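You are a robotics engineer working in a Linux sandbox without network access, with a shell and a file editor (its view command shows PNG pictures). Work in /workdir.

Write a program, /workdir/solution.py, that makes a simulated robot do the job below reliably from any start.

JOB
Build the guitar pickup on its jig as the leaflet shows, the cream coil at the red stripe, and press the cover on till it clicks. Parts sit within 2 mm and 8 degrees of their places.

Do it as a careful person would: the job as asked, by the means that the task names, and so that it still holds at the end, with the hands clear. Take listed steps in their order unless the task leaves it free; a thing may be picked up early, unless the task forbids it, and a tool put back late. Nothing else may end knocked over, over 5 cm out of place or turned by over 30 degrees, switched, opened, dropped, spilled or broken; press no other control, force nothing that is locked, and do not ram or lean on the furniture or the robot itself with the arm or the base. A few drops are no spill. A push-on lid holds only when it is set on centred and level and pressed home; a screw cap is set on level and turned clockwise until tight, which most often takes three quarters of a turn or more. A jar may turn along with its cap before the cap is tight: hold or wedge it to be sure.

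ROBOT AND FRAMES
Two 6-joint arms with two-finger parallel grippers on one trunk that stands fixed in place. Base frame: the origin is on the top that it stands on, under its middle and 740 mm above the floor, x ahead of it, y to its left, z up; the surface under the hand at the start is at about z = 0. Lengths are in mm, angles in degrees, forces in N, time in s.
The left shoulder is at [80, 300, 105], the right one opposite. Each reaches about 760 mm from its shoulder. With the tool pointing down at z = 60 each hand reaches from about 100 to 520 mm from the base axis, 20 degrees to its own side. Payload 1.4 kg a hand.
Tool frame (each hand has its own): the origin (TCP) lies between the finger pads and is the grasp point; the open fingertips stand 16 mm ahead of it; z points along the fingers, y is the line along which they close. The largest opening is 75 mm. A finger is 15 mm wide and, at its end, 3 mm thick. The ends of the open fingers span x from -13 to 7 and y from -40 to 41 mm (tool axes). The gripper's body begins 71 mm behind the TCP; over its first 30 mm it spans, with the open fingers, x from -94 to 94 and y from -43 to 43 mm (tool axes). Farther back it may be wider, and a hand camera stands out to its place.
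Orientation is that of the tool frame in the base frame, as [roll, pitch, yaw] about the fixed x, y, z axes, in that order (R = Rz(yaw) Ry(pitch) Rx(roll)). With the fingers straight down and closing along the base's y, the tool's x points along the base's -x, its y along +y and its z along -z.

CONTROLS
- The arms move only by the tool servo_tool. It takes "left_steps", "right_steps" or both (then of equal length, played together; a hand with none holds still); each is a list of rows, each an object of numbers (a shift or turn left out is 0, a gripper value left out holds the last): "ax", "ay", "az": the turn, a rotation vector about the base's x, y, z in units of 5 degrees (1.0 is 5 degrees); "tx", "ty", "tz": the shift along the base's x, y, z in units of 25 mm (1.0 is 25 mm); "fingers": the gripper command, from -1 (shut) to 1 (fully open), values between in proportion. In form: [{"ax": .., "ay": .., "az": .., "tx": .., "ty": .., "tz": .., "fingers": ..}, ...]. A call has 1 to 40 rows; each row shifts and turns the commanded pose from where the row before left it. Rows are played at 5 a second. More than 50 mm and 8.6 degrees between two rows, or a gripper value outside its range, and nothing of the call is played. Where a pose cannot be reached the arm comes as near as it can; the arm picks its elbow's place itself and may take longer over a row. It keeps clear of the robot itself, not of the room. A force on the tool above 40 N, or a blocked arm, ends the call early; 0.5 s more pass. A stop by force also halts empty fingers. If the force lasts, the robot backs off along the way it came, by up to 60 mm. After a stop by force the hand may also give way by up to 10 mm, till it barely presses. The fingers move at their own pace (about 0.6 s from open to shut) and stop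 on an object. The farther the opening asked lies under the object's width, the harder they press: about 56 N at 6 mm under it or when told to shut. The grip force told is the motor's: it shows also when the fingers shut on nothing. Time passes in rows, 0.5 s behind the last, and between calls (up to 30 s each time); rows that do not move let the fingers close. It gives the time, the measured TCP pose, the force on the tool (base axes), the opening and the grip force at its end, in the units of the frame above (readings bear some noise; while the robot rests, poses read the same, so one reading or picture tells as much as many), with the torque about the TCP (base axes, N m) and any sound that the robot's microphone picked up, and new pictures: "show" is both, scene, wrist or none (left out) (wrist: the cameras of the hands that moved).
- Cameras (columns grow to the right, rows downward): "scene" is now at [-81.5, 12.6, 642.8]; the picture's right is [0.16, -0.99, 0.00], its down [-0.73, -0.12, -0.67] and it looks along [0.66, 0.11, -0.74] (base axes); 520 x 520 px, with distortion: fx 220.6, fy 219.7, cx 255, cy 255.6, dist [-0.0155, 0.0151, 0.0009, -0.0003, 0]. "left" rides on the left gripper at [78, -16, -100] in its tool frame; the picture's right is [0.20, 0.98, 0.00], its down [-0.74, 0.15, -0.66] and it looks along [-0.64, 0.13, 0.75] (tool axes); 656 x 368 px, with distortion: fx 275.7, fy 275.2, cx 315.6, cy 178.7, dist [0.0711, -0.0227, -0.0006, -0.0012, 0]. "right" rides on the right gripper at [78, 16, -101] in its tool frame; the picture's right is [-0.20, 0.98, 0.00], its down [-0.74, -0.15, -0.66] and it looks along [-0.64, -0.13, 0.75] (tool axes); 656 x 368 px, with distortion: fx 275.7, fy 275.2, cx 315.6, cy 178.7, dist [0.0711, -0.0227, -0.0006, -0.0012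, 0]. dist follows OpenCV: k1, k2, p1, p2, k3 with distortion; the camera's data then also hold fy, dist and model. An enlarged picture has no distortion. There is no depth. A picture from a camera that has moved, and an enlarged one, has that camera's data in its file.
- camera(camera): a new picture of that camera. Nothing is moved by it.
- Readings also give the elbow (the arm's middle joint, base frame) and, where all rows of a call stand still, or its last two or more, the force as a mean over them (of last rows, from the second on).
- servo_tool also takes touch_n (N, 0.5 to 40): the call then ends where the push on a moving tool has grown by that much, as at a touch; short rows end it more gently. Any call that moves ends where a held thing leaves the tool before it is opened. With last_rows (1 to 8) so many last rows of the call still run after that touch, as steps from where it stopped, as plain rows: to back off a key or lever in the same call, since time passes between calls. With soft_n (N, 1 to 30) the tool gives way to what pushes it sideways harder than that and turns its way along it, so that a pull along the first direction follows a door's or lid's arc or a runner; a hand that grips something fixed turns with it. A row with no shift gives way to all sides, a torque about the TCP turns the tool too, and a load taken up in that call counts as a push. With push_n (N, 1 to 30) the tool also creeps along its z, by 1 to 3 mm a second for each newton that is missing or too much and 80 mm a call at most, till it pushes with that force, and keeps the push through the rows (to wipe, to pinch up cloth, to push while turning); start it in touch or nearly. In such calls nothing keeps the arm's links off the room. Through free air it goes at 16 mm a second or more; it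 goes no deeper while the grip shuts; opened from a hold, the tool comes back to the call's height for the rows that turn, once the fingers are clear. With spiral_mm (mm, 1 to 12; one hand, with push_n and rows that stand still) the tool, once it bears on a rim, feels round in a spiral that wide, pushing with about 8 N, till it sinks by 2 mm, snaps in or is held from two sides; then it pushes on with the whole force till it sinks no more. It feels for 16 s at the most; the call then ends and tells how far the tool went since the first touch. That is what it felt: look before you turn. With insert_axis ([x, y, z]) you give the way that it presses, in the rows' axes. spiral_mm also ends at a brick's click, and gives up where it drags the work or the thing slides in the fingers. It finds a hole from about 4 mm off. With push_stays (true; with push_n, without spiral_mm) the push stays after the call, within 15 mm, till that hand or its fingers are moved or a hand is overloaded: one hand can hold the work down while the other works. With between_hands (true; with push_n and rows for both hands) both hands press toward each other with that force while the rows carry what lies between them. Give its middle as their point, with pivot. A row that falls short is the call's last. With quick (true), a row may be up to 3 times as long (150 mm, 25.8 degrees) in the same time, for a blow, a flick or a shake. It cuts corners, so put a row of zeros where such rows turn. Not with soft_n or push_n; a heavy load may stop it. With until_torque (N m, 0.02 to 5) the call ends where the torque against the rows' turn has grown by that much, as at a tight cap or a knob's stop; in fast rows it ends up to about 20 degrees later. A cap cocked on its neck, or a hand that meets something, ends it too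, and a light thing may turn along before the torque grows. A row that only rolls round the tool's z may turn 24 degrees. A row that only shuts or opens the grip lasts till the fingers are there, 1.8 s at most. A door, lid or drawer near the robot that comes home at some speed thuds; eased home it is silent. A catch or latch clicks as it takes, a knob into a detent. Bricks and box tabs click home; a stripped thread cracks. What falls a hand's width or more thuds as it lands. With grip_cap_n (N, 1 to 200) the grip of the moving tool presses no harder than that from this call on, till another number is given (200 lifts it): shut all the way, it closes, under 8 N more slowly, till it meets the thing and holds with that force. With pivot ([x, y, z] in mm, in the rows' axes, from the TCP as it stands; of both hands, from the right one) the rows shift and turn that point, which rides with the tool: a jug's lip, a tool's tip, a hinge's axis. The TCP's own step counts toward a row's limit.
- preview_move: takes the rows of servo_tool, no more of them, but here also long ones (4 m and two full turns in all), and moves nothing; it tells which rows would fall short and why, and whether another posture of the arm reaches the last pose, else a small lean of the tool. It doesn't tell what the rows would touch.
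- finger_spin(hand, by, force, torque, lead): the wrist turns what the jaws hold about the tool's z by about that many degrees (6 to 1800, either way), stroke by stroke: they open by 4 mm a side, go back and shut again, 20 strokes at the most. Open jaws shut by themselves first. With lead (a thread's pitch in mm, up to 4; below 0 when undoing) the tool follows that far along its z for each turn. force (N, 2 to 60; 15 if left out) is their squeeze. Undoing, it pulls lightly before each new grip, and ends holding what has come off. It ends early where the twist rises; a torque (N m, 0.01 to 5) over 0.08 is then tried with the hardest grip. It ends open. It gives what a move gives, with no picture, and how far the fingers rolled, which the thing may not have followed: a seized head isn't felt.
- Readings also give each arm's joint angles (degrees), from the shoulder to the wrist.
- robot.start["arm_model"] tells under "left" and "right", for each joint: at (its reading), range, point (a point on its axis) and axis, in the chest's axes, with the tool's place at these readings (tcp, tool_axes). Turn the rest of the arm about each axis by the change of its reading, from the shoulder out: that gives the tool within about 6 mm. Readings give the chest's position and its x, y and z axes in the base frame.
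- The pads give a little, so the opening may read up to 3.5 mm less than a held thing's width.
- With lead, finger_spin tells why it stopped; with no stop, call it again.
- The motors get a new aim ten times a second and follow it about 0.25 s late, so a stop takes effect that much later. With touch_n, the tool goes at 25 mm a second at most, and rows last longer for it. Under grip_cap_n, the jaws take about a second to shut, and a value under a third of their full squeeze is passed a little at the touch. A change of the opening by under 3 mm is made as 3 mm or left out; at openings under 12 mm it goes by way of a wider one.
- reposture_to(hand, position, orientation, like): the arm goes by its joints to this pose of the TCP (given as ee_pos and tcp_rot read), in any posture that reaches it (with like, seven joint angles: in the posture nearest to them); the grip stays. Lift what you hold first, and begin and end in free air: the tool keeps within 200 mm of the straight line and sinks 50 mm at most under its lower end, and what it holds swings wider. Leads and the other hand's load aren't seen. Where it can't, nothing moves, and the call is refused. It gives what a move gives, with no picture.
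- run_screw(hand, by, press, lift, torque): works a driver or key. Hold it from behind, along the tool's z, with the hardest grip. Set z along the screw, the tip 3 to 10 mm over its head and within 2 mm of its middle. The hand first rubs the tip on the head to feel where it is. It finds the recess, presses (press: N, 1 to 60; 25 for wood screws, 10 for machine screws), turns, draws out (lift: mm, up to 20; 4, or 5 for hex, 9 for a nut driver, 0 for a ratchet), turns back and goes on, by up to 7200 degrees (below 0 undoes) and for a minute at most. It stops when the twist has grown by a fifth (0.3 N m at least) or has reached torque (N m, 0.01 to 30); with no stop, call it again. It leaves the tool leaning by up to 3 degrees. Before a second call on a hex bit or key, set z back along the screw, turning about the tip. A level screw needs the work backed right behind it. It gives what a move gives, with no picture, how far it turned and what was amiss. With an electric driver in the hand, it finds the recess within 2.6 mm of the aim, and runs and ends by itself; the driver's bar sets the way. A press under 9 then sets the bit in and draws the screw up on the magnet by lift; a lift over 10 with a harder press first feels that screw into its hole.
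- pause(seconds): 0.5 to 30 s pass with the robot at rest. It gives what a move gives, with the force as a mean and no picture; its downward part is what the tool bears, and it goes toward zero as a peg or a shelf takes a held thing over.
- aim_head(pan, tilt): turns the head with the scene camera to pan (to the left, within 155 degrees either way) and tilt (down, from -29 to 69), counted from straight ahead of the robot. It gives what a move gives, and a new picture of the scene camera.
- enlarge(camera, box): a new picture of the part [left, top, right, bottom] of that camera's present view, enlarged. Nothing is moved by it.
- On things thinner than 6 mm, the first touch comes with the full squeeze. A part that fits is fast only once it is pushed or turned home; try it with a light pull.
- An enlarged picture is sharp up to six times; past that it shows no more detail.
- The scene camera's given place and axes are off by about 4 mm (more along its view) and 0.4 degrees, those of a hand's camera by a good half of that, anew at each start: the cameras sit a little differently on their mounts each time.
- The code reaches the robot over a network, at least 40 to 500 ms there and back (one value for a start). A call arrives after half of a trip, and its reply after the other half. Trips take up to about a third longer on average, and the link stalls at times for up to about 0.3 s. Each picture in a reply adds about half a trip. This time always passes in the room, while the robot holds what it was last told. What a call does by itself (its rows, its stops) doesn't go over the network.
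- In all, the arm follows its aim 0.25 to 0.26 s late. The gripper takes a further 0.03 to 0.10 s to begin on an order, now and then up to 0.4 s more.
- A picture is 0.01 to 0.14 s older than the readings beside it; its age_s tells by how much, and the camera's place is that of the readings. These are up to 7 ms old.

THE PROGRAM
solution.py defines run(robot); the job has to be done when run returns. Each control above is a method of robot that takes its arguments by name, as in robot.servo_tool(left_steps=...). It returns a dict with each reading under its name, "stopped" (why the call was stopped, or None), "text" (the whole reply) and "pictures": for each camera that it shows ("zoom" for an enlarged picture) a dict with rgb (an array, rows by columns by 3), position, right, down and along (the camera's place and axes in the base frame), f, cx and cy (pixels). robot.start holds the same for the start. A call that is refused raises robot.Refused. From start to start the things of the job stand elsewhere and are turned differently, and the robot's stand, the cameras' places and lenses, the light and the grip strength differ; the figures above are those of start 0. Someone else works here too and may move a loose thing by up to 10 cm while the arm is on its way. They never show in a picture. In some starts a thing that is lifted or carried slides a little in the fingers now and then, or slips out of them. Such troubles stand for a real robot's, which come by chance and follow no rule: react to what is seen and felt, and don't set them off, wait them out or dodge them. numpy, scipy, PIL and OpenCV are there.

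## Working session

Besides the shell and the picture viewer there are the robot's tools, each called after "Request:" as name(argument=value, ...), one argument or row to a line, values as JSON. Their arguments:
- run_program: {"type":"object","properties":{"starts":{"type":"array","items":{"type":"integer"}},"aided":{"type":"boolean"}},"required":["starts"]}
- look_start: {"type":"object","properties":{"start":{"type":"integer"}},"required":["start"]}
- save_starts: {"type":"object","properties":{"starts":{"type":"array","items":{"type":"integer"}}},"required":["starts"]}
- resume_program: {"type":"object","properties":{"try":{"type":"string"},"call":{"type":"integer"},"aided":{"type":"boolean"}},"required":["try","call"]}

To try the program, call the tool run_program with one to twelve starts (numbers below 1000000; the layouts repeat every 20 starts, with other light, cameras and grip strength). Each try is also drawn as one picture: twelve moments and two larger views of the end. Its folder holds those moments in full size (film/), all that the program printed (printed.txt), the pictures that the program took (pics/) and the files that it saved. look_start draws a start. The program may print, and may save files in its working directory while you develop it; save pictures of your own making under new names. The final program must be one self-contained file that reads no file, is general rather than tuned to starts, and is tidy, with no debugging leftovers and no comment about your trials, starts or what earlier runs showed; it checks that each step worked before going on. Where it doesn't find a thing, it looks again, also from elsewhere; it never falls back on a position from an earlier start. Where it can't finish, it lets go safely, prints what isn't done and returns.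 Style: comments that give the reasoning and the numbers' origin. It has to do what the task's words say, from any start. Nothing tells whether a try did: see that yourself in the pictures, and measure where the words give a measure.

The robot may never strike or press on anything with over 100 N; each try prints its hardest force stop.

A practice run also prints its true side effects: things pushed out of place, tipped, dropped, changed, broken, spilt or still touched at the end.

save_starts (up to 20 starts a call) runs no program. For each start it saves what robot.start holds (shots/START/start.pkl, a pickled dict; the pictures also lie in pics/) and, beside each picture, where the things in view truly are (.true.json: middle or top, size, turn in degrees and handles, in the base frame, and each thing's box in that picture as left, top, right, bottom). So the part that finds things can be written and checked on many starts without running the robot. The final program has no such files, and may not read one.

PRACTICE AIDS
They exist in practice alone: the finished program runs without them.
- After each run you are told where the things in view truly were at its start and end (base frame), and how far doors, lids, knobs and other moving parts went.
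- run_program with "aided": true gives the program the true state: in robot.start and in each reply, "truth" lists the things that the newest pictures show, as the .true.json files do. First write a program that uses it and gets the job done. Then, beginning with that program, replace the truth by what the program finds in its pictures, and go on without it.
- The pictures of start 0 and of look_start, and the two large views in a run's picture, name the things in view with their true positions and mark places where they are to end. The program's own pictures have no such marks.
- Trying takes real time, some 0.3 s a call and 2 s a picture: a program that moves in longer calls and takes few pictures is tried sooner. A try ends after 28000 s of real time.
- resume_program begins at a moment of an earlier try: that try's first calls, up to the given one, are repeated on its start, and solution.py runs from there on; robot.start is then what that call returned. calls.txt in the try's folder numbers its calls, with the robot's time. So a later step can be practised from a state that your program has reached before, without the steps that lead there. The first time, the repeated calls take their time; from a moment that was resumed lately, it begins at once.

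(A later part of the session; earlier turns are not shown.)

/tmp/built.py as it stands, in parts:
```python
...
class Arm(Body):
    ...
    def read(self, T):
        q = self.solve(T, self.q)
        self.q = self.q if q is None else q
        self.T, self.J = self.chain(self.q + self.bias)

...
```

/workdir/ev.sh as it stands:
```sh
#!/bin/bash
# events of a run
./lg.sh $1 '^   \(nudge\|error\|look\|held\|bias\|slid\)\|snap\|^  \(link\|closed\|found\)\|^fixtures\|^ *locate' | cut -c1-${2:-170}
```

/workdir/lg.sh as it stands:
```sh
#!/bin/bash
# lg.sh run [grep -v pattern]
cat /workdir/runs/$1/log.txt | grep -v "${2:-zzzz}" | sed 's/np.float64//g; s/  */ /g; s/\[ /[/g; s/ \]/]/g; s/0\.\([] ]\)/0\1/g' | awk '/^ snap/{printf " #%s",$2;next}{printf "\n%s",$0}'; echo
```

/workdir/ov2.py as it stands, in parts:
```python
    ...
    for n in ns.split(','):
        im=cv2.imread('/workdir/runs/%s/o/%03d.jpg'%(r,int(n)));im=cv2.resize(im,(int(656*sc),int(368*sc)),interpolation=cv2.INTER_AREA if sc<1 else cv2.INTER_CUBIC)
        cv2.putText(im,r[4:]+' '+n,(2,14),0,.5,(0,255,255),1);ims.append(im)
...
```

View /tmp/a.png

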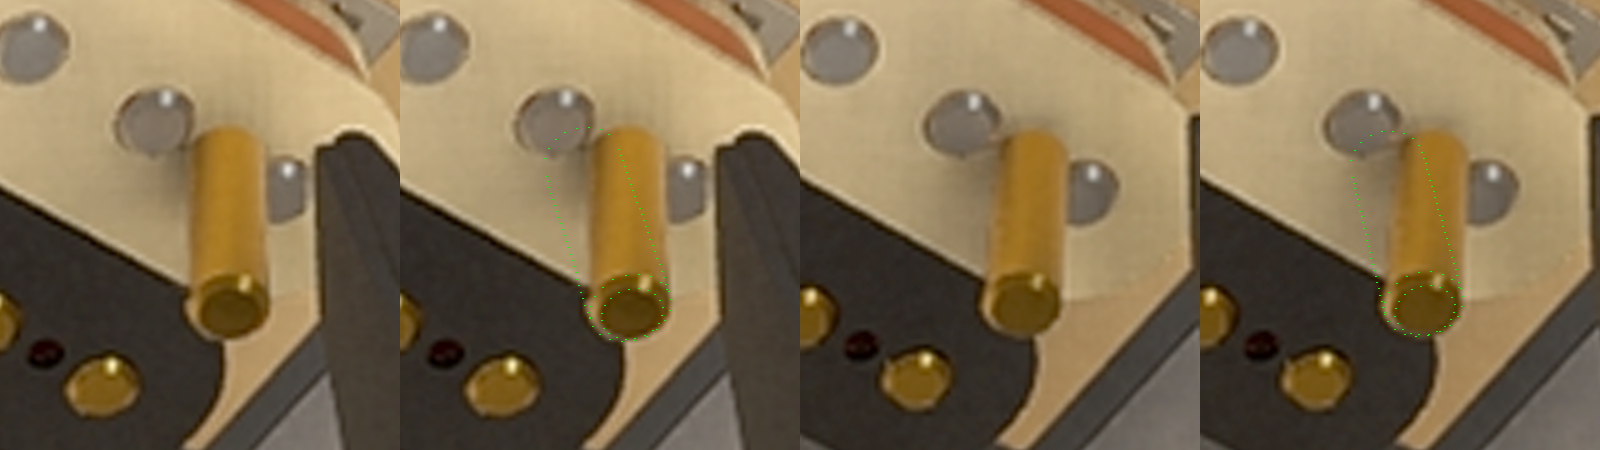

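```bash
cd /workdir; for s in 2 4 6 7 9; do echo "#### $s"; ./ev.sh 034_start$s 170 | cut -c1-175 | awk '/^==/{ if (n && bad) printf "%s", buf; buf=""; bad=($0 !~ /try 0/); n=1; if (bad && prev) printf "%s", prev; prev="" } {buf=buf $0 "\n"} /^==/ {} { if (!bad) prev=buf } END{if (bad) printf "%s", buf}' | grep -v 'revised True' ; done | head -230
```

```text
#### 2
== 5 black coil try 0 call 161 t 269.6 cpu 35
NO GRIP; inspecting [155.67 322.13 8.65]
== 5 black coil try 1 call 164 t 275.8 cpu 37
grip bobbin [156.1 322.49 8.69] [-0 1. 0] False left cost 6.4 11.04 18.04 tool [-0.99 0.12 -0 -0.06 -0.5 -0.86]
AGAIN
ASIDE [160 80 8.95] [0 1. 0]
== 5 black coil try 2 call 199 t 344.5 cpu 45
grip bobbin [160.75 80.2 8.65] [0 1. 0] False left cost 0.6 66.7 73.7 tool [0 1. 0 -0.14 0 -0.99]
AGAIN
ASIDE [160 80 10.1] [0 -0.65 0.76]
== 5 black coil try 3 call 231 t 404.9 cpu 49
grip bobbin [160.86 79.67 5.52] [0 -0 1.] True left cost 0.7 66.7 73.7 tool [0.71 0.71 -0 -0 0 -1.]
 PLACED [-0.18 0.29 0.23 0.06 -0.26 0.21] 0.83
== 7 silver pole try 0 call 290 t 496.4 cpu 58
NO GRIP; inspecting [180.98 -24.07 2.38]
== 7 silver pole try 1 call 294 t 513.5 cpu 63
grip pole [180.8 -23.76 2.38] [-0 1. -0] True left cost 4.8 4.76 11.76 tool [1. 0.02 -0 0.01 -0.64 -0.77]
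 PLACED [0.08 -0.04 -0.16 0.12 0.27 0] 0.72
 filling 0.00 0.02 1.23
== 13 gold pole try 0 call 522 t 887.7 cpu 103
grip pole [296.33 -180.79 21.] [0 0 1.] True right cost 0.0 4.76 11.76 tool [-0.5 0.87 -0 0 0 -1.]
 PLACED [0.03 0.03 -0.1 -0.08 0.12 0] 0.68
 COVERED []
TROUBLE the part is not to be seen in its place call 551
== 13 gold pole try 1 call 551 t 937.4 cpu 110
FIXTURE MOVED [-1.29 -0.92 0 -0 -0 0.4]
FIXTURE MOVED [-1.65 -0.12 0 0 -0 -0.04]
MAP co 0.82 pog0.79 pog0.78 pog0.68 pog0.68 pos0.39
 PLACED [0.04 0.05 0.12 -0.14 0.17 0] 0.69
 filling 0.39 1.53 0.35
#### 4
== 11 silver pole try 0 call 312 t 511.7 cpu 75
NO GRIP; inspecting [366.32 -70.8 2.38]
== 11 silver pole try 1 call 315 t 520.8 cpu 80
grip pole [365.83 -70.62 2.38] [-0 1. -0] False right cost 0.0 4.76 11.76 tool [-1. 0.01 0 0 0 -1.]
ASIDE [230 30 2.68] [0 1. 0]
== 11 silver pole try 2 call 337 t 572.4 cpu 94
NO GRIP; inspecting [230.31 29.18 2.38]
== 11 silver pole try 3 call 341 t 594.6 cpu 103
grip pole [230.4 29.83 2.39] [-0 1. -0] True right cost 4.2 4.76 11.76 tool [-0 1. -0 0.57 0 -0.82]
 PLACED [0 -0.05 -0.26 0.19 0.02 -0] 0.76
 filling 0.00 0.00 1.37
== 16 gold pole try 0 call 517 t 866.8 cpu 141
grip pole [391.52 -161.13 20.98] [0 0 1.] True right cost 0.0 4.76 11.76 tool [-0.5 0.87 -0 0 0 -1.]
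 PLACED [0.11 -0.01 -0.11 0.03 0.37 -0] 0.82
 COVERED []
TROUBLE the part is not to be seen in its place call 548
== 16 gold pole try 1 call 548 t 912.7 cpu 148
MAP co 0.80 pog0.68 pos0.36 pos0.35
 PLACED [0.05 0.05 0.19 -0.15 0.16 0] 0.69
 filling 0.37 1.48 0.33
#### 6
== 7 silver pole try 0 call 243 t 367.7 cpu 47
NO GRIP; inspecting [393.41 -233.2 8.82]
== 7 silver pole try 1 call 246 t 376.1 cpu 52
grip pole [388.83 -233.42 15.81] [-0.03 0.39 0.92] True right cost 0.0 4.76 11.76 tool [-0.31 0.94 -0.1 0.39 0.03 -0.92]
TROUBLE the fingers have not closed on the part call 259
== 7 silver pole try 2 call 259 t 395.5 cpu 54
MAP co 0.83 pog0.79 pog0.67 pog0.65 pos0.64 pog0.63 pos0.57 pos0.60 pog0.54 pos0.54 pos0.54 pog0.53 pos0.44 pos0.41
NO GRIP; inspecting [393.7 -233.13 8.8]
== 7 silver pole try 3 call 274 t 420.5 cpu 65
grip pole [392.63 -233.08 8.86] [-0.08 0.39 0.92] True right cost 1.0 4.76 11.76 tool [-0.15 0.99 -0 0.4 0.06 -0.92]
 SLID
 PLACED [-0.01 -0.01 -0.14 0.02 -0.04 0] 0.61
 filling 0.12 0.10 0.61
== 11 silver pole try 0 call 388 t 588.5 cpu 91
NO GRIP; inspecting [361.87 -219.73 2.38]
== 11 silver pole try 1 call 391 t 594.3 cpu 94
grip pole [362.67 -220.25 2.38] [-0 1. 0] False right cost 0.0 4.76 11.76 tool [-1. 0.01 0 -0 -0 -1.]
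ASIDE [220 -120 2.68] [0 1. 0]
== 11 silver pole try 2 call 412 t 643.2 cpu 107
NO GRIP; inspecting [219.56 -119.86 2.38]
== 11 silver pole try 3 call 415 t 654.0 cpu 115
grip pole [219.85 -120.63 2.38] [0 1. -0] True right cost 4.2 4.76 11.76 tool [0.06 -1. 0 0.57 0.04 -0.82]
FOLDED [-20, 19]
 PLACED [0.01 -0.03 -0.08 0.07 0.07 0] 0.69
 filling 0.10 0.07 0.84
== 12 gold pole try 0 call 474 t 743.9 cpu 126
grip pole [321.69 -423.71 9.] [-0 0 1.] True right cost 0.6 4.76 11.76 tool [0.87 0.5 -0 -0.07 0.12 -0.99]
AGAIN
 PLACED [-0.01 -0 -0.1 0.01 -0.04 0] 0.47
 filling 1.01 0.73 0.09
TROUBLE the part is not to be seen in its place call 521
== 12 gold pole try 1 call 521 t 806.9 cpu 133
MAP co 0.84 pog0.80 pog0.66 pog0.66 pog0.56 pog0.53 pos0.36
 PLACED [-0.02 0.01 -0.09 -0.03 -0.06 -0] 0.56
 filling 1.05 0.60 0.08
 PLACED [-0.01 0.01 -0.04 -0.02 -0.04 -0] 0.58
 filling 1.25 0.31 0.06
 PLACED [-0.01 0.02 -0.05 -0.05 -0.05 -0] 0.54
 filling 1.00 0.54 0.08
 PLACED [-0.01 0 -0.02 -0.01 -0.02 -0] 0.58
 filling 1.04 0.43 0.08
 PLACED [-0.01 -0 -0.04 0 -0.03 0] 0.55
 filling 1.06 0.33 0.07
 PLACED [-0.01 -0 -0.02 -0 -0.03 0] 0.52
 filling 1.14 0.40 0.08
grip pole [357.54 -82.6 9.] [0 0 1.] True right cost 0.0 4.76 11.76 tool [-0.5 0.87 -0 0 0 -1.]
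REPLAN
== 12 gold pole try 2 call 539 t 832.9 cpu 142
grip pole [362.01 -80.4 2.37] [0.97 0.26 0] True left cost 4.2 4.76 11.76 tool [-0.38 0.93 -0 0.53 0.22 -0.82]
 PLACED [0.03 0.01 -0.2 0 0.08 -0] 0.59
 filling 0.00 0.00 1.28
TROUBLE the part is not to be seen in its place call 577
== 12 gold pole try 3 call 577 t 892.7 cpu 149
MAP co 0.84 pog0.81 pog0.67 pog0.65 pog0.55 pog0.53 pos0.36
 PLACED [-0 -0.03 -0.22 0.09 -0.02 0] 0.63
 filling 0.39 1.37 0.39
== 17 gold pole try 0 call 704 t 1078.9 cpu 177
NO GRIP; inspecting [322.76 -219.88 2.38]
== 17 gold pole try 1 call 707 t 1084.3 cpu 180
grip pole [322.27 -220.09 2.39] [-0 1. -0] False right cost 0.0 4.76 11.76 tool [-1. 0 0 0 0 -1.]
ASIDE [220 -120 2.68] [0 1. 0]
== 17 gold pole try 2 call 727 t 1131.8 cpu 192
NO GRIP; inspecting [219.51 -119.77 2.38]
== 17 gold pole try 3 call 730 t 1142.1 cpu 200
grip pole [220.19 -119.7 2.38] [-0 1. -0] True left cost 4.8 4.76 11.76 tool [0.72 -0.69 -0 -0.44 -0.46 -0.77]
 POOR jig 0.26/57 pole_board 0.14/3 pole 0.76/34
 PLACED [-0 -0.01 0.13 0.02 0.02 0] 0.7
 filling 0.00 0.00 1.28
TROUBLE the part is not to be seen in its place call 764
== 17 gold pole try 4 call 764 t 1206.1 cpu 209
MAP co 0.84 pog0.38
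 PLACED [-0.01 -0.01 -0.13 0.02 -0.02 0] 0.58
 filling 0.39 1.34 0.43
#### 7
#### 9
== 14 gold pole try 0 call 439 t 616.3 cpu 93
grip pole [401.34 -98.37 9.] [0 -0 1.] True right cost 0.0 4.76 11.76 tool [-0.5 0.87 -0 0 -0 -1.]
NOT IN
 PLACED [0.02 -0.04 4.32 0.12 0.1 0] 0.32
 COVERED [(array([-5.55, 1.86, 10.55]), (-0.00016116783564165847), (0.35074119966359657), 'gold')]
== 14 gold pole try 1 call 507 t 694.7 cpu 102
MAP co 0.81 pog0.73 pog0.66 pog0.62 pog0.50 pos0.39 pog0.38
NO GRIP; inspecting [301.04 84.48 53.37]
== 14 gold pole try 2 call 531 t 729.3 cpu 118
grip pole [301.07 84.62 53.39] [-0 1. -0] True right cost 3.6 4.76 11.76 tool [-0.44 -0.9 -0 0.45 -0.22 -0.87]
TROUBLE the fingers have not closed on the part call 548
== 14 gold pole try 3 call 548 t 768.0 cpu 127
MAP co 0.81 pog0.74 pog0.66 pog0.61 pos0.40 pog0.37 pos0.36
grip pole [223.34 -29.81 9.] [0 0 1.] True left cost 0.6 4.76 11.76 tool [0.97 -0.26 0 -0.04 -0.13 -0.99]
 PLACED [-0.01 -0.01 0.04 0.05 -0.05 -0] 0.83
 filling 0.40 1.54 0.42
== 15 gold pole try 0 call 591 t 820.6 cpu 139
grip pole [394.52 -202.28 9.] [0 0 1.] True right cost 0.0 4.76 11.76 tool [0 1. 0 0 0 -1.]
 PLACED [0.03 0.03 -0.15 -0.12 0.09 0] 0.93
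 COVERED []
TROUBLE the part is not to be seen in its place call 626
== 15 gold pole try 1 call 626 t 870.5 cpu 144
MAP co 0.81 pog0.64 pog0.41 pos0.41 pos0.36
 PLACED [0.03 0.04 0.07 -0.11 0.1 0] 0.7
 filling 0.37 1.53 0.34
== 17 gold pole try 0 call 679 t 932.7 cpu 156
NO GRIP; inspecting [244.31 -64.25 26.36]
 revised False [0 0 0 0 0 0] []
== 17 gold pole try 1 call 683 t 945.9 cpu 159
NO GRIP; inspecting [244.92 -192.75 25.7]
 revised False [0 0 0 0 0 0] []
== 17 gold pole try 2 call 686 t 951.0 cpu 162
grip pole [220.28 -37.19 21.01] [-0 -0 1.] True left cost 0.0 4.76 11.76 tool [0.97 -0.26 -0 -0 -0 -1.]
 revised False [0 0 0 0 0 0] []
== 17 gold pole try 3 call 690 t 967.2 cpu 165
SEARCH 0 45
MAP co 0.81 pog0.62
NO GRIP; inspecting [421.86 66.61 2.38]
== 17 gold pole try 4 call 714 t 992.3 cpu 173
grip pole [422.06 63.6 2.36] [0 1. -0] False left cost 0.0 4.76 11.76 tool [0.32 0.95 0 -0 0 -1.]
ASIDE [220 80 2.68] [0 1. 0]
== 17 gold pole try 5 call 739 t 1036.2 cpu 185
NO GRIP; inspecting [221.68 79.66 2.38]
== 17 gold pole try 6 call 742 t 1049.4 cpu 195
grip pole [220.27 79.61 2.38] [-0 1. -0] True left cost 4.8 4.76 11.76 tool [-0.01 1. 0 0.64 0.01 -0.77]
 PLACED [0.02 0.03 -0.23 -0.08 0.04 0] 0.62
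 filling 0.00 0.14 1.59
TROUBLE the part is not to be seen in its place call 765
== 17 gold pole try 7 call 765 t 1094.3 cpu 205
MAP co 0.81
 PLACED [-0.03 -0.04 -0.05 0.16 -0.07 -0] 0.68
 filling 0.38 1.52 0.35
```

```bash
cd /workdir; ./lg.sh 034_start6 'locate' | awk '/== 12 gold pole try 0/,/== 12 gold pole try 1/' | cut -c1-170 | tail -62; echo; ./lg.sh 034_start9 'locate' | awk '/== 14 gold pole try 0/,/== 14 gold pole try 1/' | cut -c1-170 | sed -n '/closed/,$p' | grep -v 'held\|nudge.*0 0 0 ' | tail -62
```

```text
 error [-4.39 2.9 0.13 0.99 -0.18] h 18.1 miss 5.85
 nudge [0 0 0 1.21 0 0] got [-0.03 -0.09 0.06 1.06 0.01 0.03]
 error [-0.28 0.49 -0.51 -0.05 -0.12] h 19.4 miss 0.63
 look 280 dbias [0 -0.03 0.01 0.04 0.09 0.03] pole_board 0.86/111 pole 0.69/61 sd [0.21 0.33 0.76] #210
 error [0.2 0.21 -0.45 -0.19 -0.13] h 19.6 miss 0.33
 nudge [0 1.35 0 -0.5 0 0] got [-0.08 1.68 -0.12 -0.84 0.06 -0.09]
 error [-0.85 1.63 -0.24 0.07 -0.15] h 11.2 miss 2.04
 look 280 dbias [-0.07 -0.04 0.07 -0.16 -0.09 -0.12] pole_board 0.86/99 pole 0.77/60 sd [0.26 0.3 0.75] #211
 error [-1.26 1.12 -0.33 0.31 -0.16] h 11.0 miss 1.88
 nudge [0 0 0 0.38 0 0] got [-0.04 0.15 -0.19 0.6 -0 -0.09]
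 error [0.29 0.44 -0.68 -0.2 -0.21] h 11.6 miss 0.60
 look 280 dbias [-0.01 -0.06 0.19 -0.15 -0.03 -0.05] pole_board 0.89/102 pole 0.76/60 sd [0.2 0.3 0.78] #212
 error [0.91 -0.07 -0.65 -0.06 -0.22] h 11.5 miss 1.02
 nudge [0 0 0 -0.19 0 0] got [-0 0.12 -0.13 -0.7 -0.03 -0.09]
 error [-2.12 1.82 -0.23 0.67 -0.31] h 10.6 miss 3.11
 nudge [-0 -0.43 0 0 0 0] got [-0.46 -0.47 0.06 -0.04 0.01 0.06]
 error [-1.6 4.23 -0.1 0.83 0.2] h 12.5 miss 5.03
 nudge [0 -1.22 0 0.45 0 0] got [0 -1.09 0.01 0.51 -0.02 -0.08]
 error [-1.19 3.95 -0.19 0.75 0.13] h 18.2 miss 4.58
 look 280 dbias [-0.03 -0.06 0.15 -0.22 -0.04 -0.09] pole_board 0.88/103 pole 0.79/61 sd [0.23 0.31 0.77] #213
 error [-1.03 3.77 -0.16 0.96 0.1] h 17.9 miss 4.34
 nudge [0 1.24 0 0.22 -0.81 0] got [-0.09 1.33 -0.13 0.32 -0.84 -0.1]
 error [0.05 0.55 -1.36 0.65 0.19] h 13.0 miss 0.62
 look 280 dbias [0.04 -0.07 0.02 -0.03 -0.02 -0] pole_board 0.88/101 pole 0.72/61 sd [0.21 0.3 0.77] #214
 error [-0.05 0.03 -1.39 0.67 0.2] h 13.2 miss 0.62
 nudge [0 2.58 0 -0.96 0 0] got [-0.03 2.31 -0.11 -1.28 0.06 -0.03]
 look 280 dbias [0.02 -0 -0.05 0.03 0.02 0.04] pole_board 0.93/85 pole 0.68/60 sd [0.2 0.27 0.76] #215
 error [-2.13 1.08 -1.06 1.03 0.21] h 1.3 miss 0.96
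 closed 3.2 4.76
 look 200 dbias [-0.01 0.11 -0.16 0.16 0.01 0.05] pole_board 0.93/57 pole 0.68/16 sd [0.24 0.31 0.91] #216
 link [1.54 -0.03 1.73 -0.26 -0.47 -0.29] 0.68
 held [0.05 0.01 0.06 -0.06 -0.06 -0.01] 0.67 27
 look 0 dbias [0.94 -0.02 0.74 -0.47 1.46 1.03] jig 0.70/195 pole_board 0.91/317 coil_board 0.80/229 bobbin 0.77/185 baseplate 0.79/85 bobbin 0.87/281 cover 0.98/216 sd [
 bias right [35. 22. 85. 76. 89. 33.] [-0.56 -0.81 1.47 -1.1 -2.04 -0.12] #217
 error [5.28 0.25 0.35 1.08 0] h 36.5 miss 13.92
 nudge [0 3.89 -2.87 1.44 0.09 -3.74] got [-0.03 3.33 -2.31 1.15 0.09 -4.4]
 error [0.71 1.3 0.06 0.64 0] h 28.0 miss 3.91
 nudge [0 1.22 0 -0.27 -0.2 0] got [0.05 0.93 0.07 -0.95 -0.14 0.04]
 error [-2.42 -1.73 -0.67 1.5 -0.01] h 22.0 miss 7.82
 held [0.2 -0.04 0.17 -0.09 1.09 -0.01] 0.73 28
 look 200 dbias [-0.07 0.01 0.02 -0.05 0.11 0.01] jig 0.79/115 bobbin 0.88/219 baseplate 0.57/65 sd [0.23 0.18 0.21] #218
 error [-2.57 -1.34 -0.55 0.41 -0.01] h 21.8 miss 7.62
 nudge [0 0 0 0.59 -0.09 0] got [-0.01 0 0 0.58 -0.11 -0.05]
 error [-0.05 0.04 -0.23 -0.26 -0] h 22.5 miss 0.18
 held [0.18 -0.03 0.15 -0.17 0.93 -0.02] 0.58 28
 look 200 dbias [0.04 0.01 -0.03 0.03 0.04 0.03] jig 0.80/115 bobbin 0.89/213 baseplate 0.81/76 sd [0.25 0.19 0.2] #219
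 error [-0.04 -0.12 -0.33 -0.1 -0] h 22.5 miss 0.33
 nudge [0 1.94 0 0 0 0] got [0.04 1.72 -0.07 0.12 0.09 -0]
 nudge [0 0.34 0 0 0 0] got [-0.05 0.16 -0.16 0.18 -0.09 -0.06]
 nudge [0 0.33 0 0 0 0] got [-0.03 0.02 -0.01 0.07 -0.06 0.06]
 nudge [0 0.33 0 0 0 0] got [-0 -0.03 0.05 -0.02 0 -0]
 nudge [0 0.33 0 0 0 0] got [0 0.03 -0.03 -0.01 -0 0]
 nudge [0 0.31 0 0 0 0] got [0.08 0.07 -0.06 0.07 -0.05 -0.03]
 held [0.03 -0.01 0.03 -0.09 -0.34 -0.01] 0.59 15
 look 200 dbias [-0.07 0.12 -0.1 -0.01 -0.02 0.05] jig 0.82/112 bobbin 0.74/205 baseplate 0.73/70 sd [0.25 0.19 0.22] #220
 error [0.17 0.15 0.12 0.13 0] h 13.5 miss 0.23
 nudge [0 -4.17 0 0 0 0] got [-0.08 -4.1 0.09 -0.33 0.01 0.02]
 look 200 dbias [0.04 -0.08 -0 0.19 -0.01 -0.03] jig 0.76/131 bobbin 0.83/213 baseplate 0.84/84 sd [0.28 0.24 0.2] #221 #222
 PLACED [-0.01 -0 -0.1 0.01 -0.04 0] 0.47
 filling 1.01 0.73 0.09
TROUBLE the part is not to be seen in its place call 521
== 12 gold pole try 1 call 521 t 806.9 cpu 133

 closed 3.2 4.76
 look 200 dbias [0.01 -0.07 0.08 -0.07 0.03 0.01] pole_board 0.87/43 pole 0.92/15 sd [0.58 0.52 0.98] #198
 link [-1.66 -0.17 -0.69 -0.02 1.77 0.55] 0.92
 look 0 dbias [1.24 1.62 -1.39 0.26 0.31 1.45] jig 0.69/153 pole_board 0.88/169 coil_board 0.81/363 bobbin 0.75/289 baseplate 0.70/97 bobbin 0.84/133 sd [0.19 0.16 0.12]
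 bias right [61. 41. 55. 84. 89. -100] [1.77 -2.86 5.5 -5.68 0.1 -2.58] #199
 error [5.3 -8.47 -0.81 0.99 -0] h 36.1 miss 26.31
 nudge [-1.28 0 0 1.02 -0.45 -0.57] got [-1.42 -0.16 0.11 0.85 -0.49 -0.46]
 error [-0.86 0.33 -0.3 0.19 -0] h 36.1 miss 2.41
 nudge [0 1.9 0 0 -0.27 0] got [0.01 1.96 -0.02 0.08 -0.43 -0.07]
 error [0.62 -0.23 -0.47 -0.21 -0] h 21.0 miss 1.73
 slid? [0.04 -0.04 -0.06 -0.22 0.48 0] 0.75 19
 look 200 dbias [-0.19 -0.04 0.08 -0.04 0.11 -0.11] jig 0.79/143 bobbin 0.78/289 baseplate 0.72/102 sd [0.17 0.16 0.14] #200
 error [-0.99 -0.41 -0.18 0.22 -0] h 21.1 miss 2.83
 error [1.17 2.49 0.47 -0.08 0] h 22.1 miss 7.23
 error [1.31 2.24 0.34 -0.14 0] h 22.1 miss 6.83
 error [0.05 0.21 -0.09 0.1 -0] h 22.2 miss 0.56
 look 200 dbias [-0.03 -0.01 0.02 -0.02 0.01 0] jig 0.77/137 bobbin 0.78/290 baseplate 0.73/101 sd [0.17 0.18 0.14] #201
 error [-0.39 -0.19 -0.09 0.14 -0] h 22.3 miss 1.15
 error [0.88 0.19 -0.21 0.04 -0] h 22.0 miss 2.36
 look 200 dbias [-0.01 0.02 -0.02 -0.05 -0.04 0] jig 0.79/140 bobbin 0.78/291 baseplate 0.74/101 sd [0.16 0.18 0.14] #202
 error [0.43 -0.6 -0.1 -0.13 -0] h 22.2 miss 1.95
 error [0.39 1.46 0.32 0.02 0] h 22.1 miss 3.99
 slid? [0.06 -0.04 -0.05 -0.08 0.44 0.02] 0.7 18
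 look 200 dbias [-0.03 -0.03 0.04 -0.06 -0.04 0.01] jig 0.80/138 bobbin 0.78/290 baseplate 0.73/102 sd [0.16 0.18 0.14] #203
 error [0.49 0.98 0.21 -0.13 -0] h 22.3 miss 2.89
 error [-0.01 0.29 -0.05 0.03 0] h 22.1 miss 0.76
 look 200 dbias [-0.01 0.02 -0.01 0.01 -0 -0.01] jig 0.78/138 bobbin 0.75/292 baseplate 0.74/101 sd [0.16 0.19 0.14] #204
 error [-0 0.02 -0.03 0.11 0] h 22.3 miss 0.06
 slid? [0.01 -0.03 -0.05 -0.05 0.22 0] 0.67 19
 look 200 dbias [-0.01 -0.09 0.12 -0.11 0.01 -0.02] jig 0.78/140 bobbin 0.77/285 baseplate 0.72/101 sd [0.16 0.18 0.14] #205
 error [-0.12 -0.01 0.61 -0.3 -0] h 16.9 miss 0.68
NOT IN
 error [-0.25 0.24 0.06 -0.05 -0] h 17.2 miss 0.92
 error [-0.77 0.32 0.08 -0.05 -0] h 17.3 miss 2.19
 error [-0.76 0.39 0.03 0.04 0] h 18.3 miss 2.25
 slid? [0.04 -0.04 -0.04 0.2 0.42 0] 0.71 19
 look 200 dbias [0.09 0.02 0.02 0.11 0.02 0.02] jig 0.79/140 bobbin 0.77/287 baseplate 0.72/101 sd [0.16 0.17 0.14] #206
 error [-0.13 -0.3 0.09 0.03 -0] h 18.1 miss 0.86
 error [-0.61 1.54 0.12 0.1 0] h 19.3 miss 4.35
 error [0.79 0.94 0.12 0.06 -0] h 20.9 miss 3.23
 look 200 dbias [-0.06 0.06 -0.14 0.06 -0.03 -0.02] jig 0.78/141 bobbin 0.75/290 baseplate 0.73/101 sd [0.16 0.18 0.14] #207
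 error [0.33 0.54 0.17 0.07 0] h 20.9 miss 1.66
 error [-0.27 0.43 -0.04 0.26 0] h 19.9 miss 1.33
 slid? [0.03 -0.01 -0.04 -0.19 0.45 0.01] 0.68 20
 look 200 dbias [-0.02 -0 -0.02 -0.01 -0.01 0.01] jig 0.79/139 bobbin 0.78/288 baseplate 0.73/101 sd [0.16 0.18 0.14] #208
 error [-0.22 -0.53 -0.01 0.17 0] h 19.9 miss 1.51
 nudge [0 -0.21 0 0.12 0 0] got [-0.05 -0.44 0.23 -0.07 0.04 -0.07]
 error [-0.44 0.25 0.04 0.19 0] h 22.3 miss 1.32
 look 200 dbias [0.04 0.02 -0.08 0.04 -0.02 0.02] jig 0.78/141 bobbin 0.73/292 baseplate 0.75/99 sd [0.16 0.18 0.14] #209
 error [-0.17 -0.51 -0.18 0.13 0] h 22.1 miss 1.41
 error [-0.28 0.51 -0.07 0.12 0] h 22.1 miss 1.52
 slid? [0.07 -0.01 -0.03 -0.39 0.59 0.01] 0.7 21
 look 200 dbias [0.04 0.04 -0.02 0.04 -0.01 0] jig 0.79/140 bobbin 0.74/290 baseplate 0.74/101 sd [0.16 0.18 0.14] #210
 error [0.15 0.15 0.16 0.13 -0] h 22.1 miss 0.55
 look 200 dbias [0.12 -0.09 0.19 -0.17 0.22 0.08] jig 0.79/138 bobbin 0.73/282 baseplate 0.71/100 sd [0.15 0.18 0.14] #211
 error [-0.02 0.22 0.62 0.1 -0] h 13.9 miss 0.63
 look 200 dbias [-0.07 0 -0.15 0.18 0.03 -0.01] jig 0.80/140 bobbin 0.63/293 baseplate 0.82/96 sd [0.21 0.22 0.16] #212 #213
 PLACED [0.02 -0.04 4.32 0.12 0.1 0] 0.32
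 COVERED [(array([-5.55, 1.86, 10.55]), (-0.00016116783564165847), (0.35074119966359657), 'gold')]
== 14 gold pole try 1 call 507 t 694.7 cpu 102
```

```bash
cd /workdir; cat > /tmp/crop.py <<'E'
import sys,cv2,numpy as np
ims=[]
for a in sys.argv[2:]:
    r,ns=a.split(':')
    for n in ns.split(','):
        im=cv2.imread('/workdir/runs/%s/o/%03d.jpg'%(r,int(n)));h,w=im.shape[:2]
        im=cv2.resize(im[int(.2*h):int(.95*h),int(.25*w):int(.75*w)],None,fx=1.6,fy=1.6,interpolation=cv2.INTER_CUBIC)
        cv2.putText(im,r[4:]+' '+n,(3,14),0,.5,(0,255,255));ims.append(im)
c=int(sys.argv[1]);ims+=[ims[0]*0]*(-len(ims)%c)
cv2.imwrite('/tmp/a.png',np.vstack([np.hstack(ims[k:k+c]) for k in range(0,len(ims),c)]))
E
python3 /tmp/crop.py 3 034_start6:216,219,220 034_start9:204,205,211 034_start5:243,249,250
```

```text
(no output)
```

View /tmp/a.png

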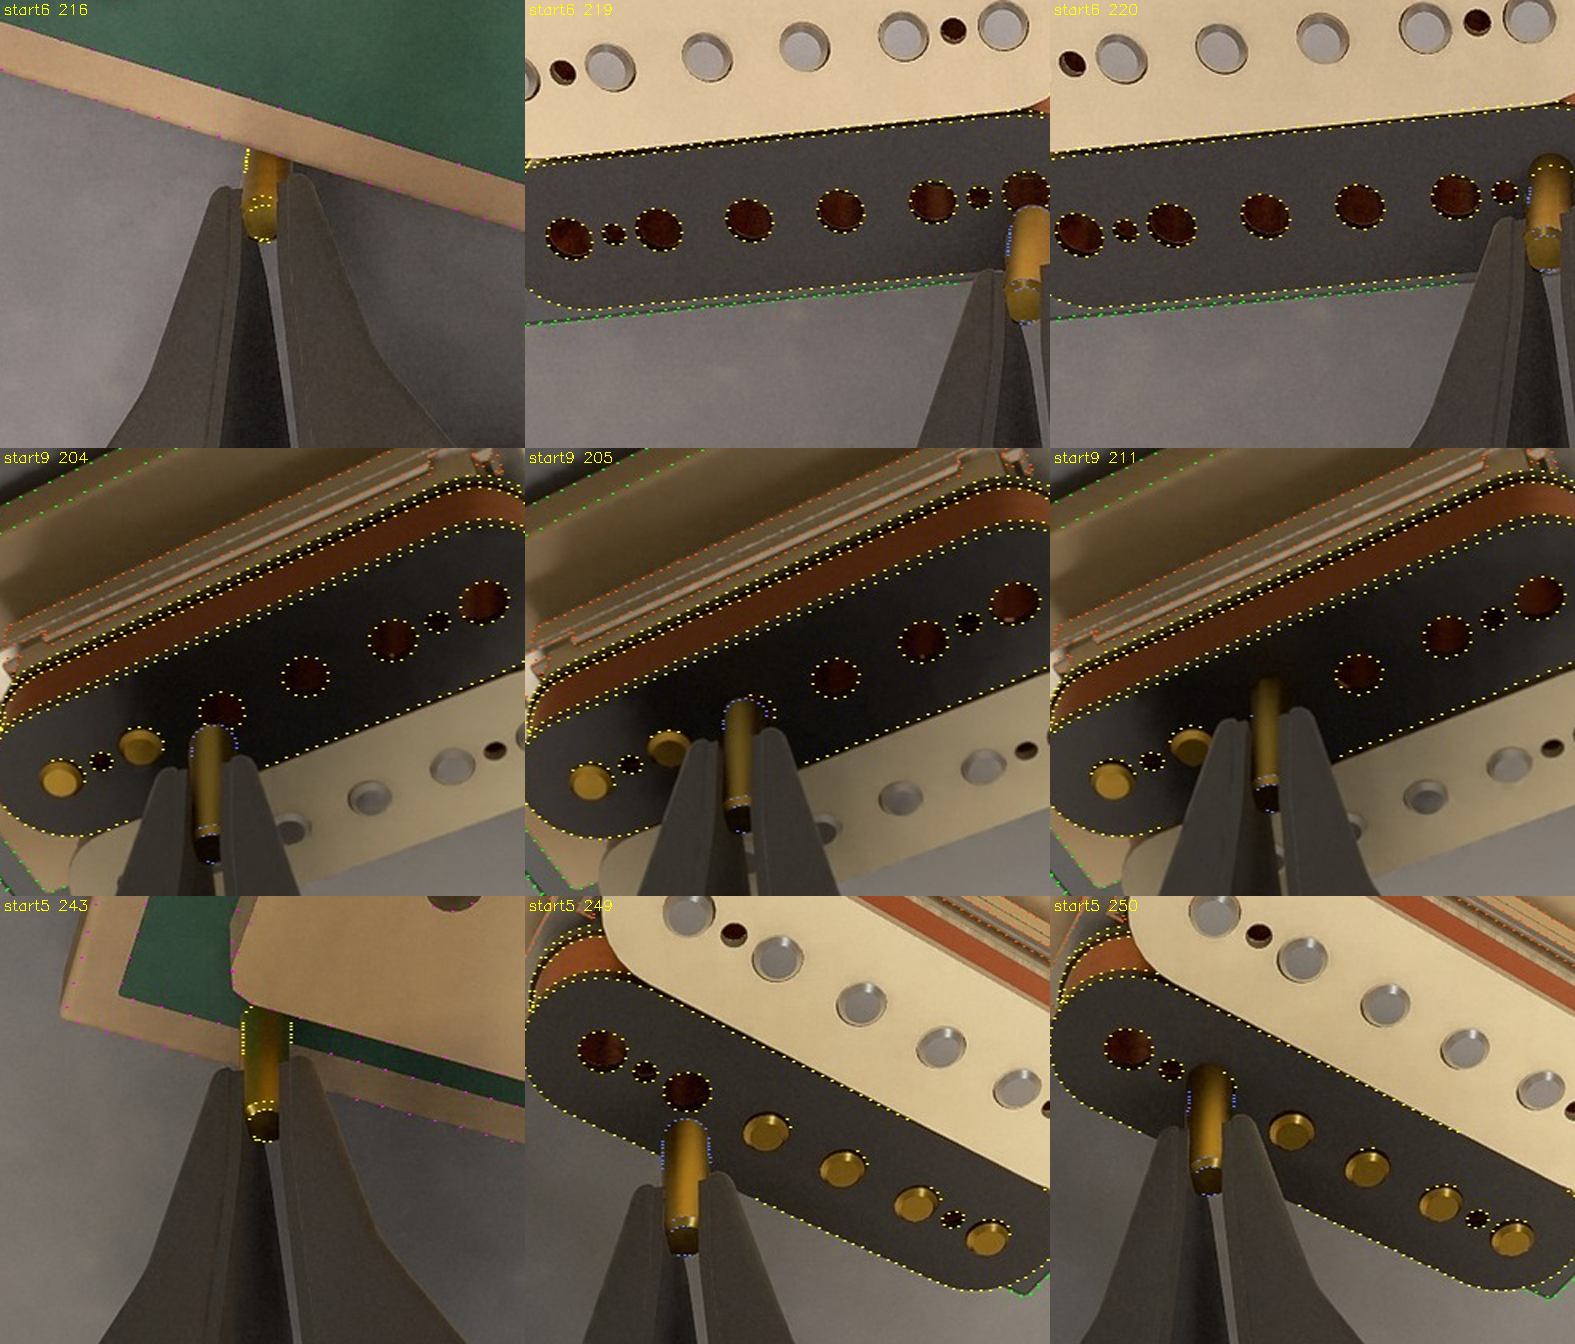

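```bash
cd /workdir; cat > /tmp/rel2.py <<'E'
import re,glob,collections,numpy as np
rows=[]
for f in sorted(glob.glob('/workdir/runs/03[0-9]_*/log.txt')):
    L=[l for l in open(f).read().split('\n') if 'snap' not in l];name=None
    for i,l in enumerate(L):
        if l.startswith('=='): name=l
        if (l.startswith('  PLACED') or l.startswith('NOT IN')) and name and 'pole' in name:
            j=i
            while j>0 and not L[j].strip().startswith('error') and not L[j].startswith('=='): j-=1
            if L[j].startswith('=='): continue
            h=float(re.search(r' h (\S+)',L[j])[1])
            k=j-1;N=[]
            while not L[k].strip().startswith('error'):
                if L[k].strip().startswith('nudge'):
                    a,b=re.findall(r'\[(.*?)\]',L[k]);N.insert(0,(float(a.split()[1]),float(b.split()[1])))
                k-=1
            e=L[k].strip()
            m=i+1
            while m<len(L) and not L[m].startswith('==') and not L[m].startswith('END'): m+=1
            ok=m<len(L) and L[m].startswith('==') and 'try 0' in L[m] and L[m].split()[1]!=name.split()[1]
            k=i
            while not L[k].startswith('  link'): k-=1
            rows.append((len(N),h,'NOTIN' if l.startswith('NOT') else 'ok' if ok else 'bad',f.split('/')[3],name[3:24],N,L[k].strip(),re.search(r'sd \[(.*)\]',L[k-1])[1] if 'sd' in L[k-1] else ''))
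print(sorted(collections.Counter((r[0],r[2]) for r in rows).items()))
for r in rows:
    if r[0]>=5: print(*r)
E
python3 /tmp/rel2.py | cut -c1-250
```

```text
[((0, 'ok'), 3), ((1, 'bad'), 6), ((1, 'ok'), 142), ((2, 'bad'), 3), ((2, 'ok'), 57), ((3, 'bad'), 2), ((3, 'ok'), 27), ((4, 'bad'), 1), ((4, 'ok'), 9), ((5, 'bad'), 1), ((5, 'ok'), 4), ((6, 'NOTIN'), 8), ((6, 'bad'), 6), ((6, 'ok'), 7)]
6 12.3 ok 030_start19 11 silver pole try 0  [(2.17, 2.54), (-0.48, -0.97), (0.49, 1.12), (-0.64, -0.19), (-0.38, -0.68), (0.29, 0.32)] link [ 1.22  0.1   0.61  0.21 -0.55 -0.97] 0.94 1.26 0.19 1.55
5 10.7 ok 030_start8 7 silver pole try 0 c [(1.23, 0.84), (0.48, 0.85), (-0.29, -0.07), (-0.28, 0.04), (-0.23, -0.02)] link [ 0.02  0.02 -0.78  0.56  0.3  -0.29] 0.87 0.69 0.44 0.76
6 10.9 bad 030_start8 14 gold pole try 0 ca [(1.11, 0.75), (0.44, 0.16), (0.4, 0.51), (-0.24, -0.02), (-0.22, 0.02), (-0.18, 0.01)] link [-0.3   0.19 -0.07 -0.14 -1.12  0.92] 0.94 0.24 0.18 0.67
6 18.9 NOTIN 031_start19 15 gold pole try 0 ca [(1.89, 0.79), (1.22, 0.58), (1.21, 0.1), (1.13, 0.33), (1.11, 0.09), (1.08, 0.32)] link [ 0.81  0.26  0.82  0.45 -0.37  0.5 ] 0.76 0.51 0.16 0.48
6 19.0 NOTIN 031_start19 15 gold pole try 0 ca [(1.68, 0.78), (1.21, 0.1), (1.14, 0.2), (1.12, 0.21), (1.15, 0.37), (1.14, 0.18)] link [ 0.81  0.26  0.82  0.45 -0.37  0.5 ] 0.76 0.51 0.16 0.48
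6 19.0 NOTIN 031_start19 15 gold pole try 0 ca [(1.57, 0.25), (1.18, 0.22), (1.14, 0.09), (1.13, 0.42), (1.16, 0.18), (1.08, 0.39)] link [ 0.81  0.26  0.82  0.45 -0.37  0.5 ] 0.76 0.51 0.16 0.48
6 15.3 bad 031_start2 9 silver pole try 0 c [(1.06, 0.57), (0.44, -0.0), (0.44, 0.38), (0.46, -0.02), (0.41, 0.04), (0.41, -0.01)] link [ 0.02 -0.45  0.29  0.07 -0.06  0.01] 0.56 0.22 0.47 0.89
5 12.3 ok 031_start2 9 silver pole try 1 c [(1.59, 1.34), (0.41, 0.97), (-0.54, -0.84), (0.3, 0.13), (0.2, 0.03)] link [-0.92 -0.1  -0.43 -0.1   0.32 -0.08] 0.8 0.16 0.28 0.44
6 13.9 ok 032_start2 7 silver pole try 1 c [(2.36, 1.95), (1.24, 0.63), (1.0, 1.39), (-0.48, -0.03), (-0.46, -0.1), (-0.44, -1.0)] link [-0.18 -0.37  0.42 -0.42 -1.38  0.36] 0.34 0.2  0.45 0.2 
6 18.1 NOTIN 032_start3 9 silver pole try 0 c [(1.91, 0.91), (1.05, 0.22), (1.03, 0.32), (1.0, 0.43), (0.96, 0.2), (0.93, 0.27)] link [ 0.35  0.01  0.77  0.44 -0.3   0.61] 0.79 0.39 0.16 0.39
5 12.5 ok 033_start0 7 silver pole try 0 c [(1.12, 0.81), (0.25, -0.02), (0.21, 0.1), (0.19, -0.05), (0.18, 0.01)] link [-1.48  0.11  0.13  0.59  0.69 -0.58] 0.83 0.1  0.23 0.46
6 11.2 ok 033_start0 8 silver pole try 0 c [(1.14, 0.65), (0.46, 0.03), (0.4, 0.73), (-0.34, -0.14), (-0.2, 0.03), (-0.2, -0.17)] link [ 2.02  0.15 -0.4  -0.23  1.41 -0.88] 0.91 0.36 0.22 0.45
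6 11.7 ok 033_start0 14 gold pole try 0 ca [(1.22, 1.48), (-0.41, -0.24), (-0.23, -0.0), (-0.2, -0.41), (0.24, 0.34), (-0.21, -0.22)] link [-0.33  0.31  0.77 -0.43 -1.27 -0.25] 0.93 0.99 0.19 1.15
6 12.1 ok 033_start0 17 gold pole try 0 ca [(1.37, 0.97), (0.3, 0.02), (0.3, 0.68), (-0.29, -0.67), (0.32, 0.07), (0.23, 0.19)] link [ 0.17  0.01 -2.   -0.12 -0.13  0.66] 0.87 0.9  0.13 1.61
6 18.7 NOTIN 033_start3 9 silver pole try 0 c [(1.74, 0.98), (1.14, 0.02), (1.1, 0.51), (1.09, 0.07), (1.05, 0.3), (1.04, 0.31)] link [-0.5  -0.13 -1.01  0.3  -0.79  0.5 ] 0.71 0.43 0.17 0.43
6 15.6 bad 033_start6 8 silver pole try 1 c [(1.9, 1.37), (0.75, 0.04), (0.77, 0.02), (0.8, 0.11), (0.76, 0.23), (0.73, 0.32)] link [-0.09  0.    0.94 -1.08  0.14 -0.76] 0.54 0.17 0.22 1.43
6 16.6 NOTIN 034_start2 9 silver pole try 0 c [(1.46, 1.56), (0.6, 0.06), (0.55, -0.01), (0.57, 0.04), (0.55, -0.04), (0.57, 0.05)] link [ 0.88  0.28  0.03 -0.18  1.1  -0.56] 0.84 0.12 0.24 0.43
6 8.1 ok 034_start2 17 gold pole try 0 ca [(1.53, 0.99), (0.55, 0.15), (0.51, 1.78), (-1.12, 0.01), (-1.09, -0.03), (-1.07, -0.56)] link [ 1.87 -0.01  0.36  0.01 -0.26 -1.03] 0.58 0.14 0.12 0.26
6 14.8 bad 034_start5 16 gold pole try 0 ca [(2.44, 1.89), (0.7, 0.02), (0.65, 0.41), (0.66, 0.1), (0.64, 0.32), (0.62, 0.35)] link [ 1.22  0.08 -0.84 -0.22  1.7   0.27] 0.71 0.09 0.23 0.34
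6 18.1 NOTIN 034_start5 16 gold pole try 1 ca [(1.38, 1.09), (0.36, 0.06), (0.34, 0.18), (0.34, 0.3), (0.31, 0.13), (0.3, 0.11)] link [-0.06 -0.03 -0.29  1.91 -0.    1.2 ] 0.88 0.24 0.25 0.29
6 13.5 ok 034_start6 7 silver pole try 3 c [(2.22, 1.28), (1.07, 0.61), (1.04, 0.16), (1.0, 1.41), (-0.72, -0.39), (-0.42, -0.64)] link [ 0.02  0.    1.89 -0.   -1.94  0.11] 0.47 2.12 0.11 1.57
6 13.5 bad 034_start6 12 gold pole try 0 ca [(1.94, 1.72), (0.34, 0.16), (0.33, 0.02), (0.33, -0.03), (0.33, 0.03), (0.31, 0.07)] link [ 1.54 -0.03  1.73 -0.26 -0.47 -0.29] 0.68 0.24 0.31 0.91
5 12.1 bad 034_start6 12 gold pole try 2 ca [(1.05, 0.89), (0.31, 0.03), (0.26, 0.03), (0.24, 0.0), (0.24, 0.28)] link [-0.01 -0.    1.51  0.79 -0.89 -0.55] 0.0 2.33 4.53 2.52
5 11.0 ok 034_start7 12 gold pole try 0 ca [(1.51, 1.25), (0.45, 0.91), (-0.4, -0.46), (-0.54, -0.27), (-0.48, -0.69)] link [-1.8  -0.14  0.65  0.16  0.21  0.78] 0.85 0.8  0.37 0.85
6 16.9 NOTIN 034_start9 14 gold pole try 0 ca [(1.32, 0.91), (0.22, 0.02), (0.24, 0.03), (0.2, 0.04), (0.2, 0.11), (0.19, -0.07)] link [-1.66 -0.17 -0.69 -0.02  1.77  0.55] 0.92 0.58 0.52 0.98
6 13.9 bad 034_start9 14 gold pole try 0 ca [(1.29, 0.98), (0.22, 0.01), (0.22, 0.05), (0.24, 0.09), (0.26, -0.01), (0.23, 0.01)] link [-1.66 -0.17 -0.69 -0.02  1.77  0.55] 0.92 0.58 0.52 0.98
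```

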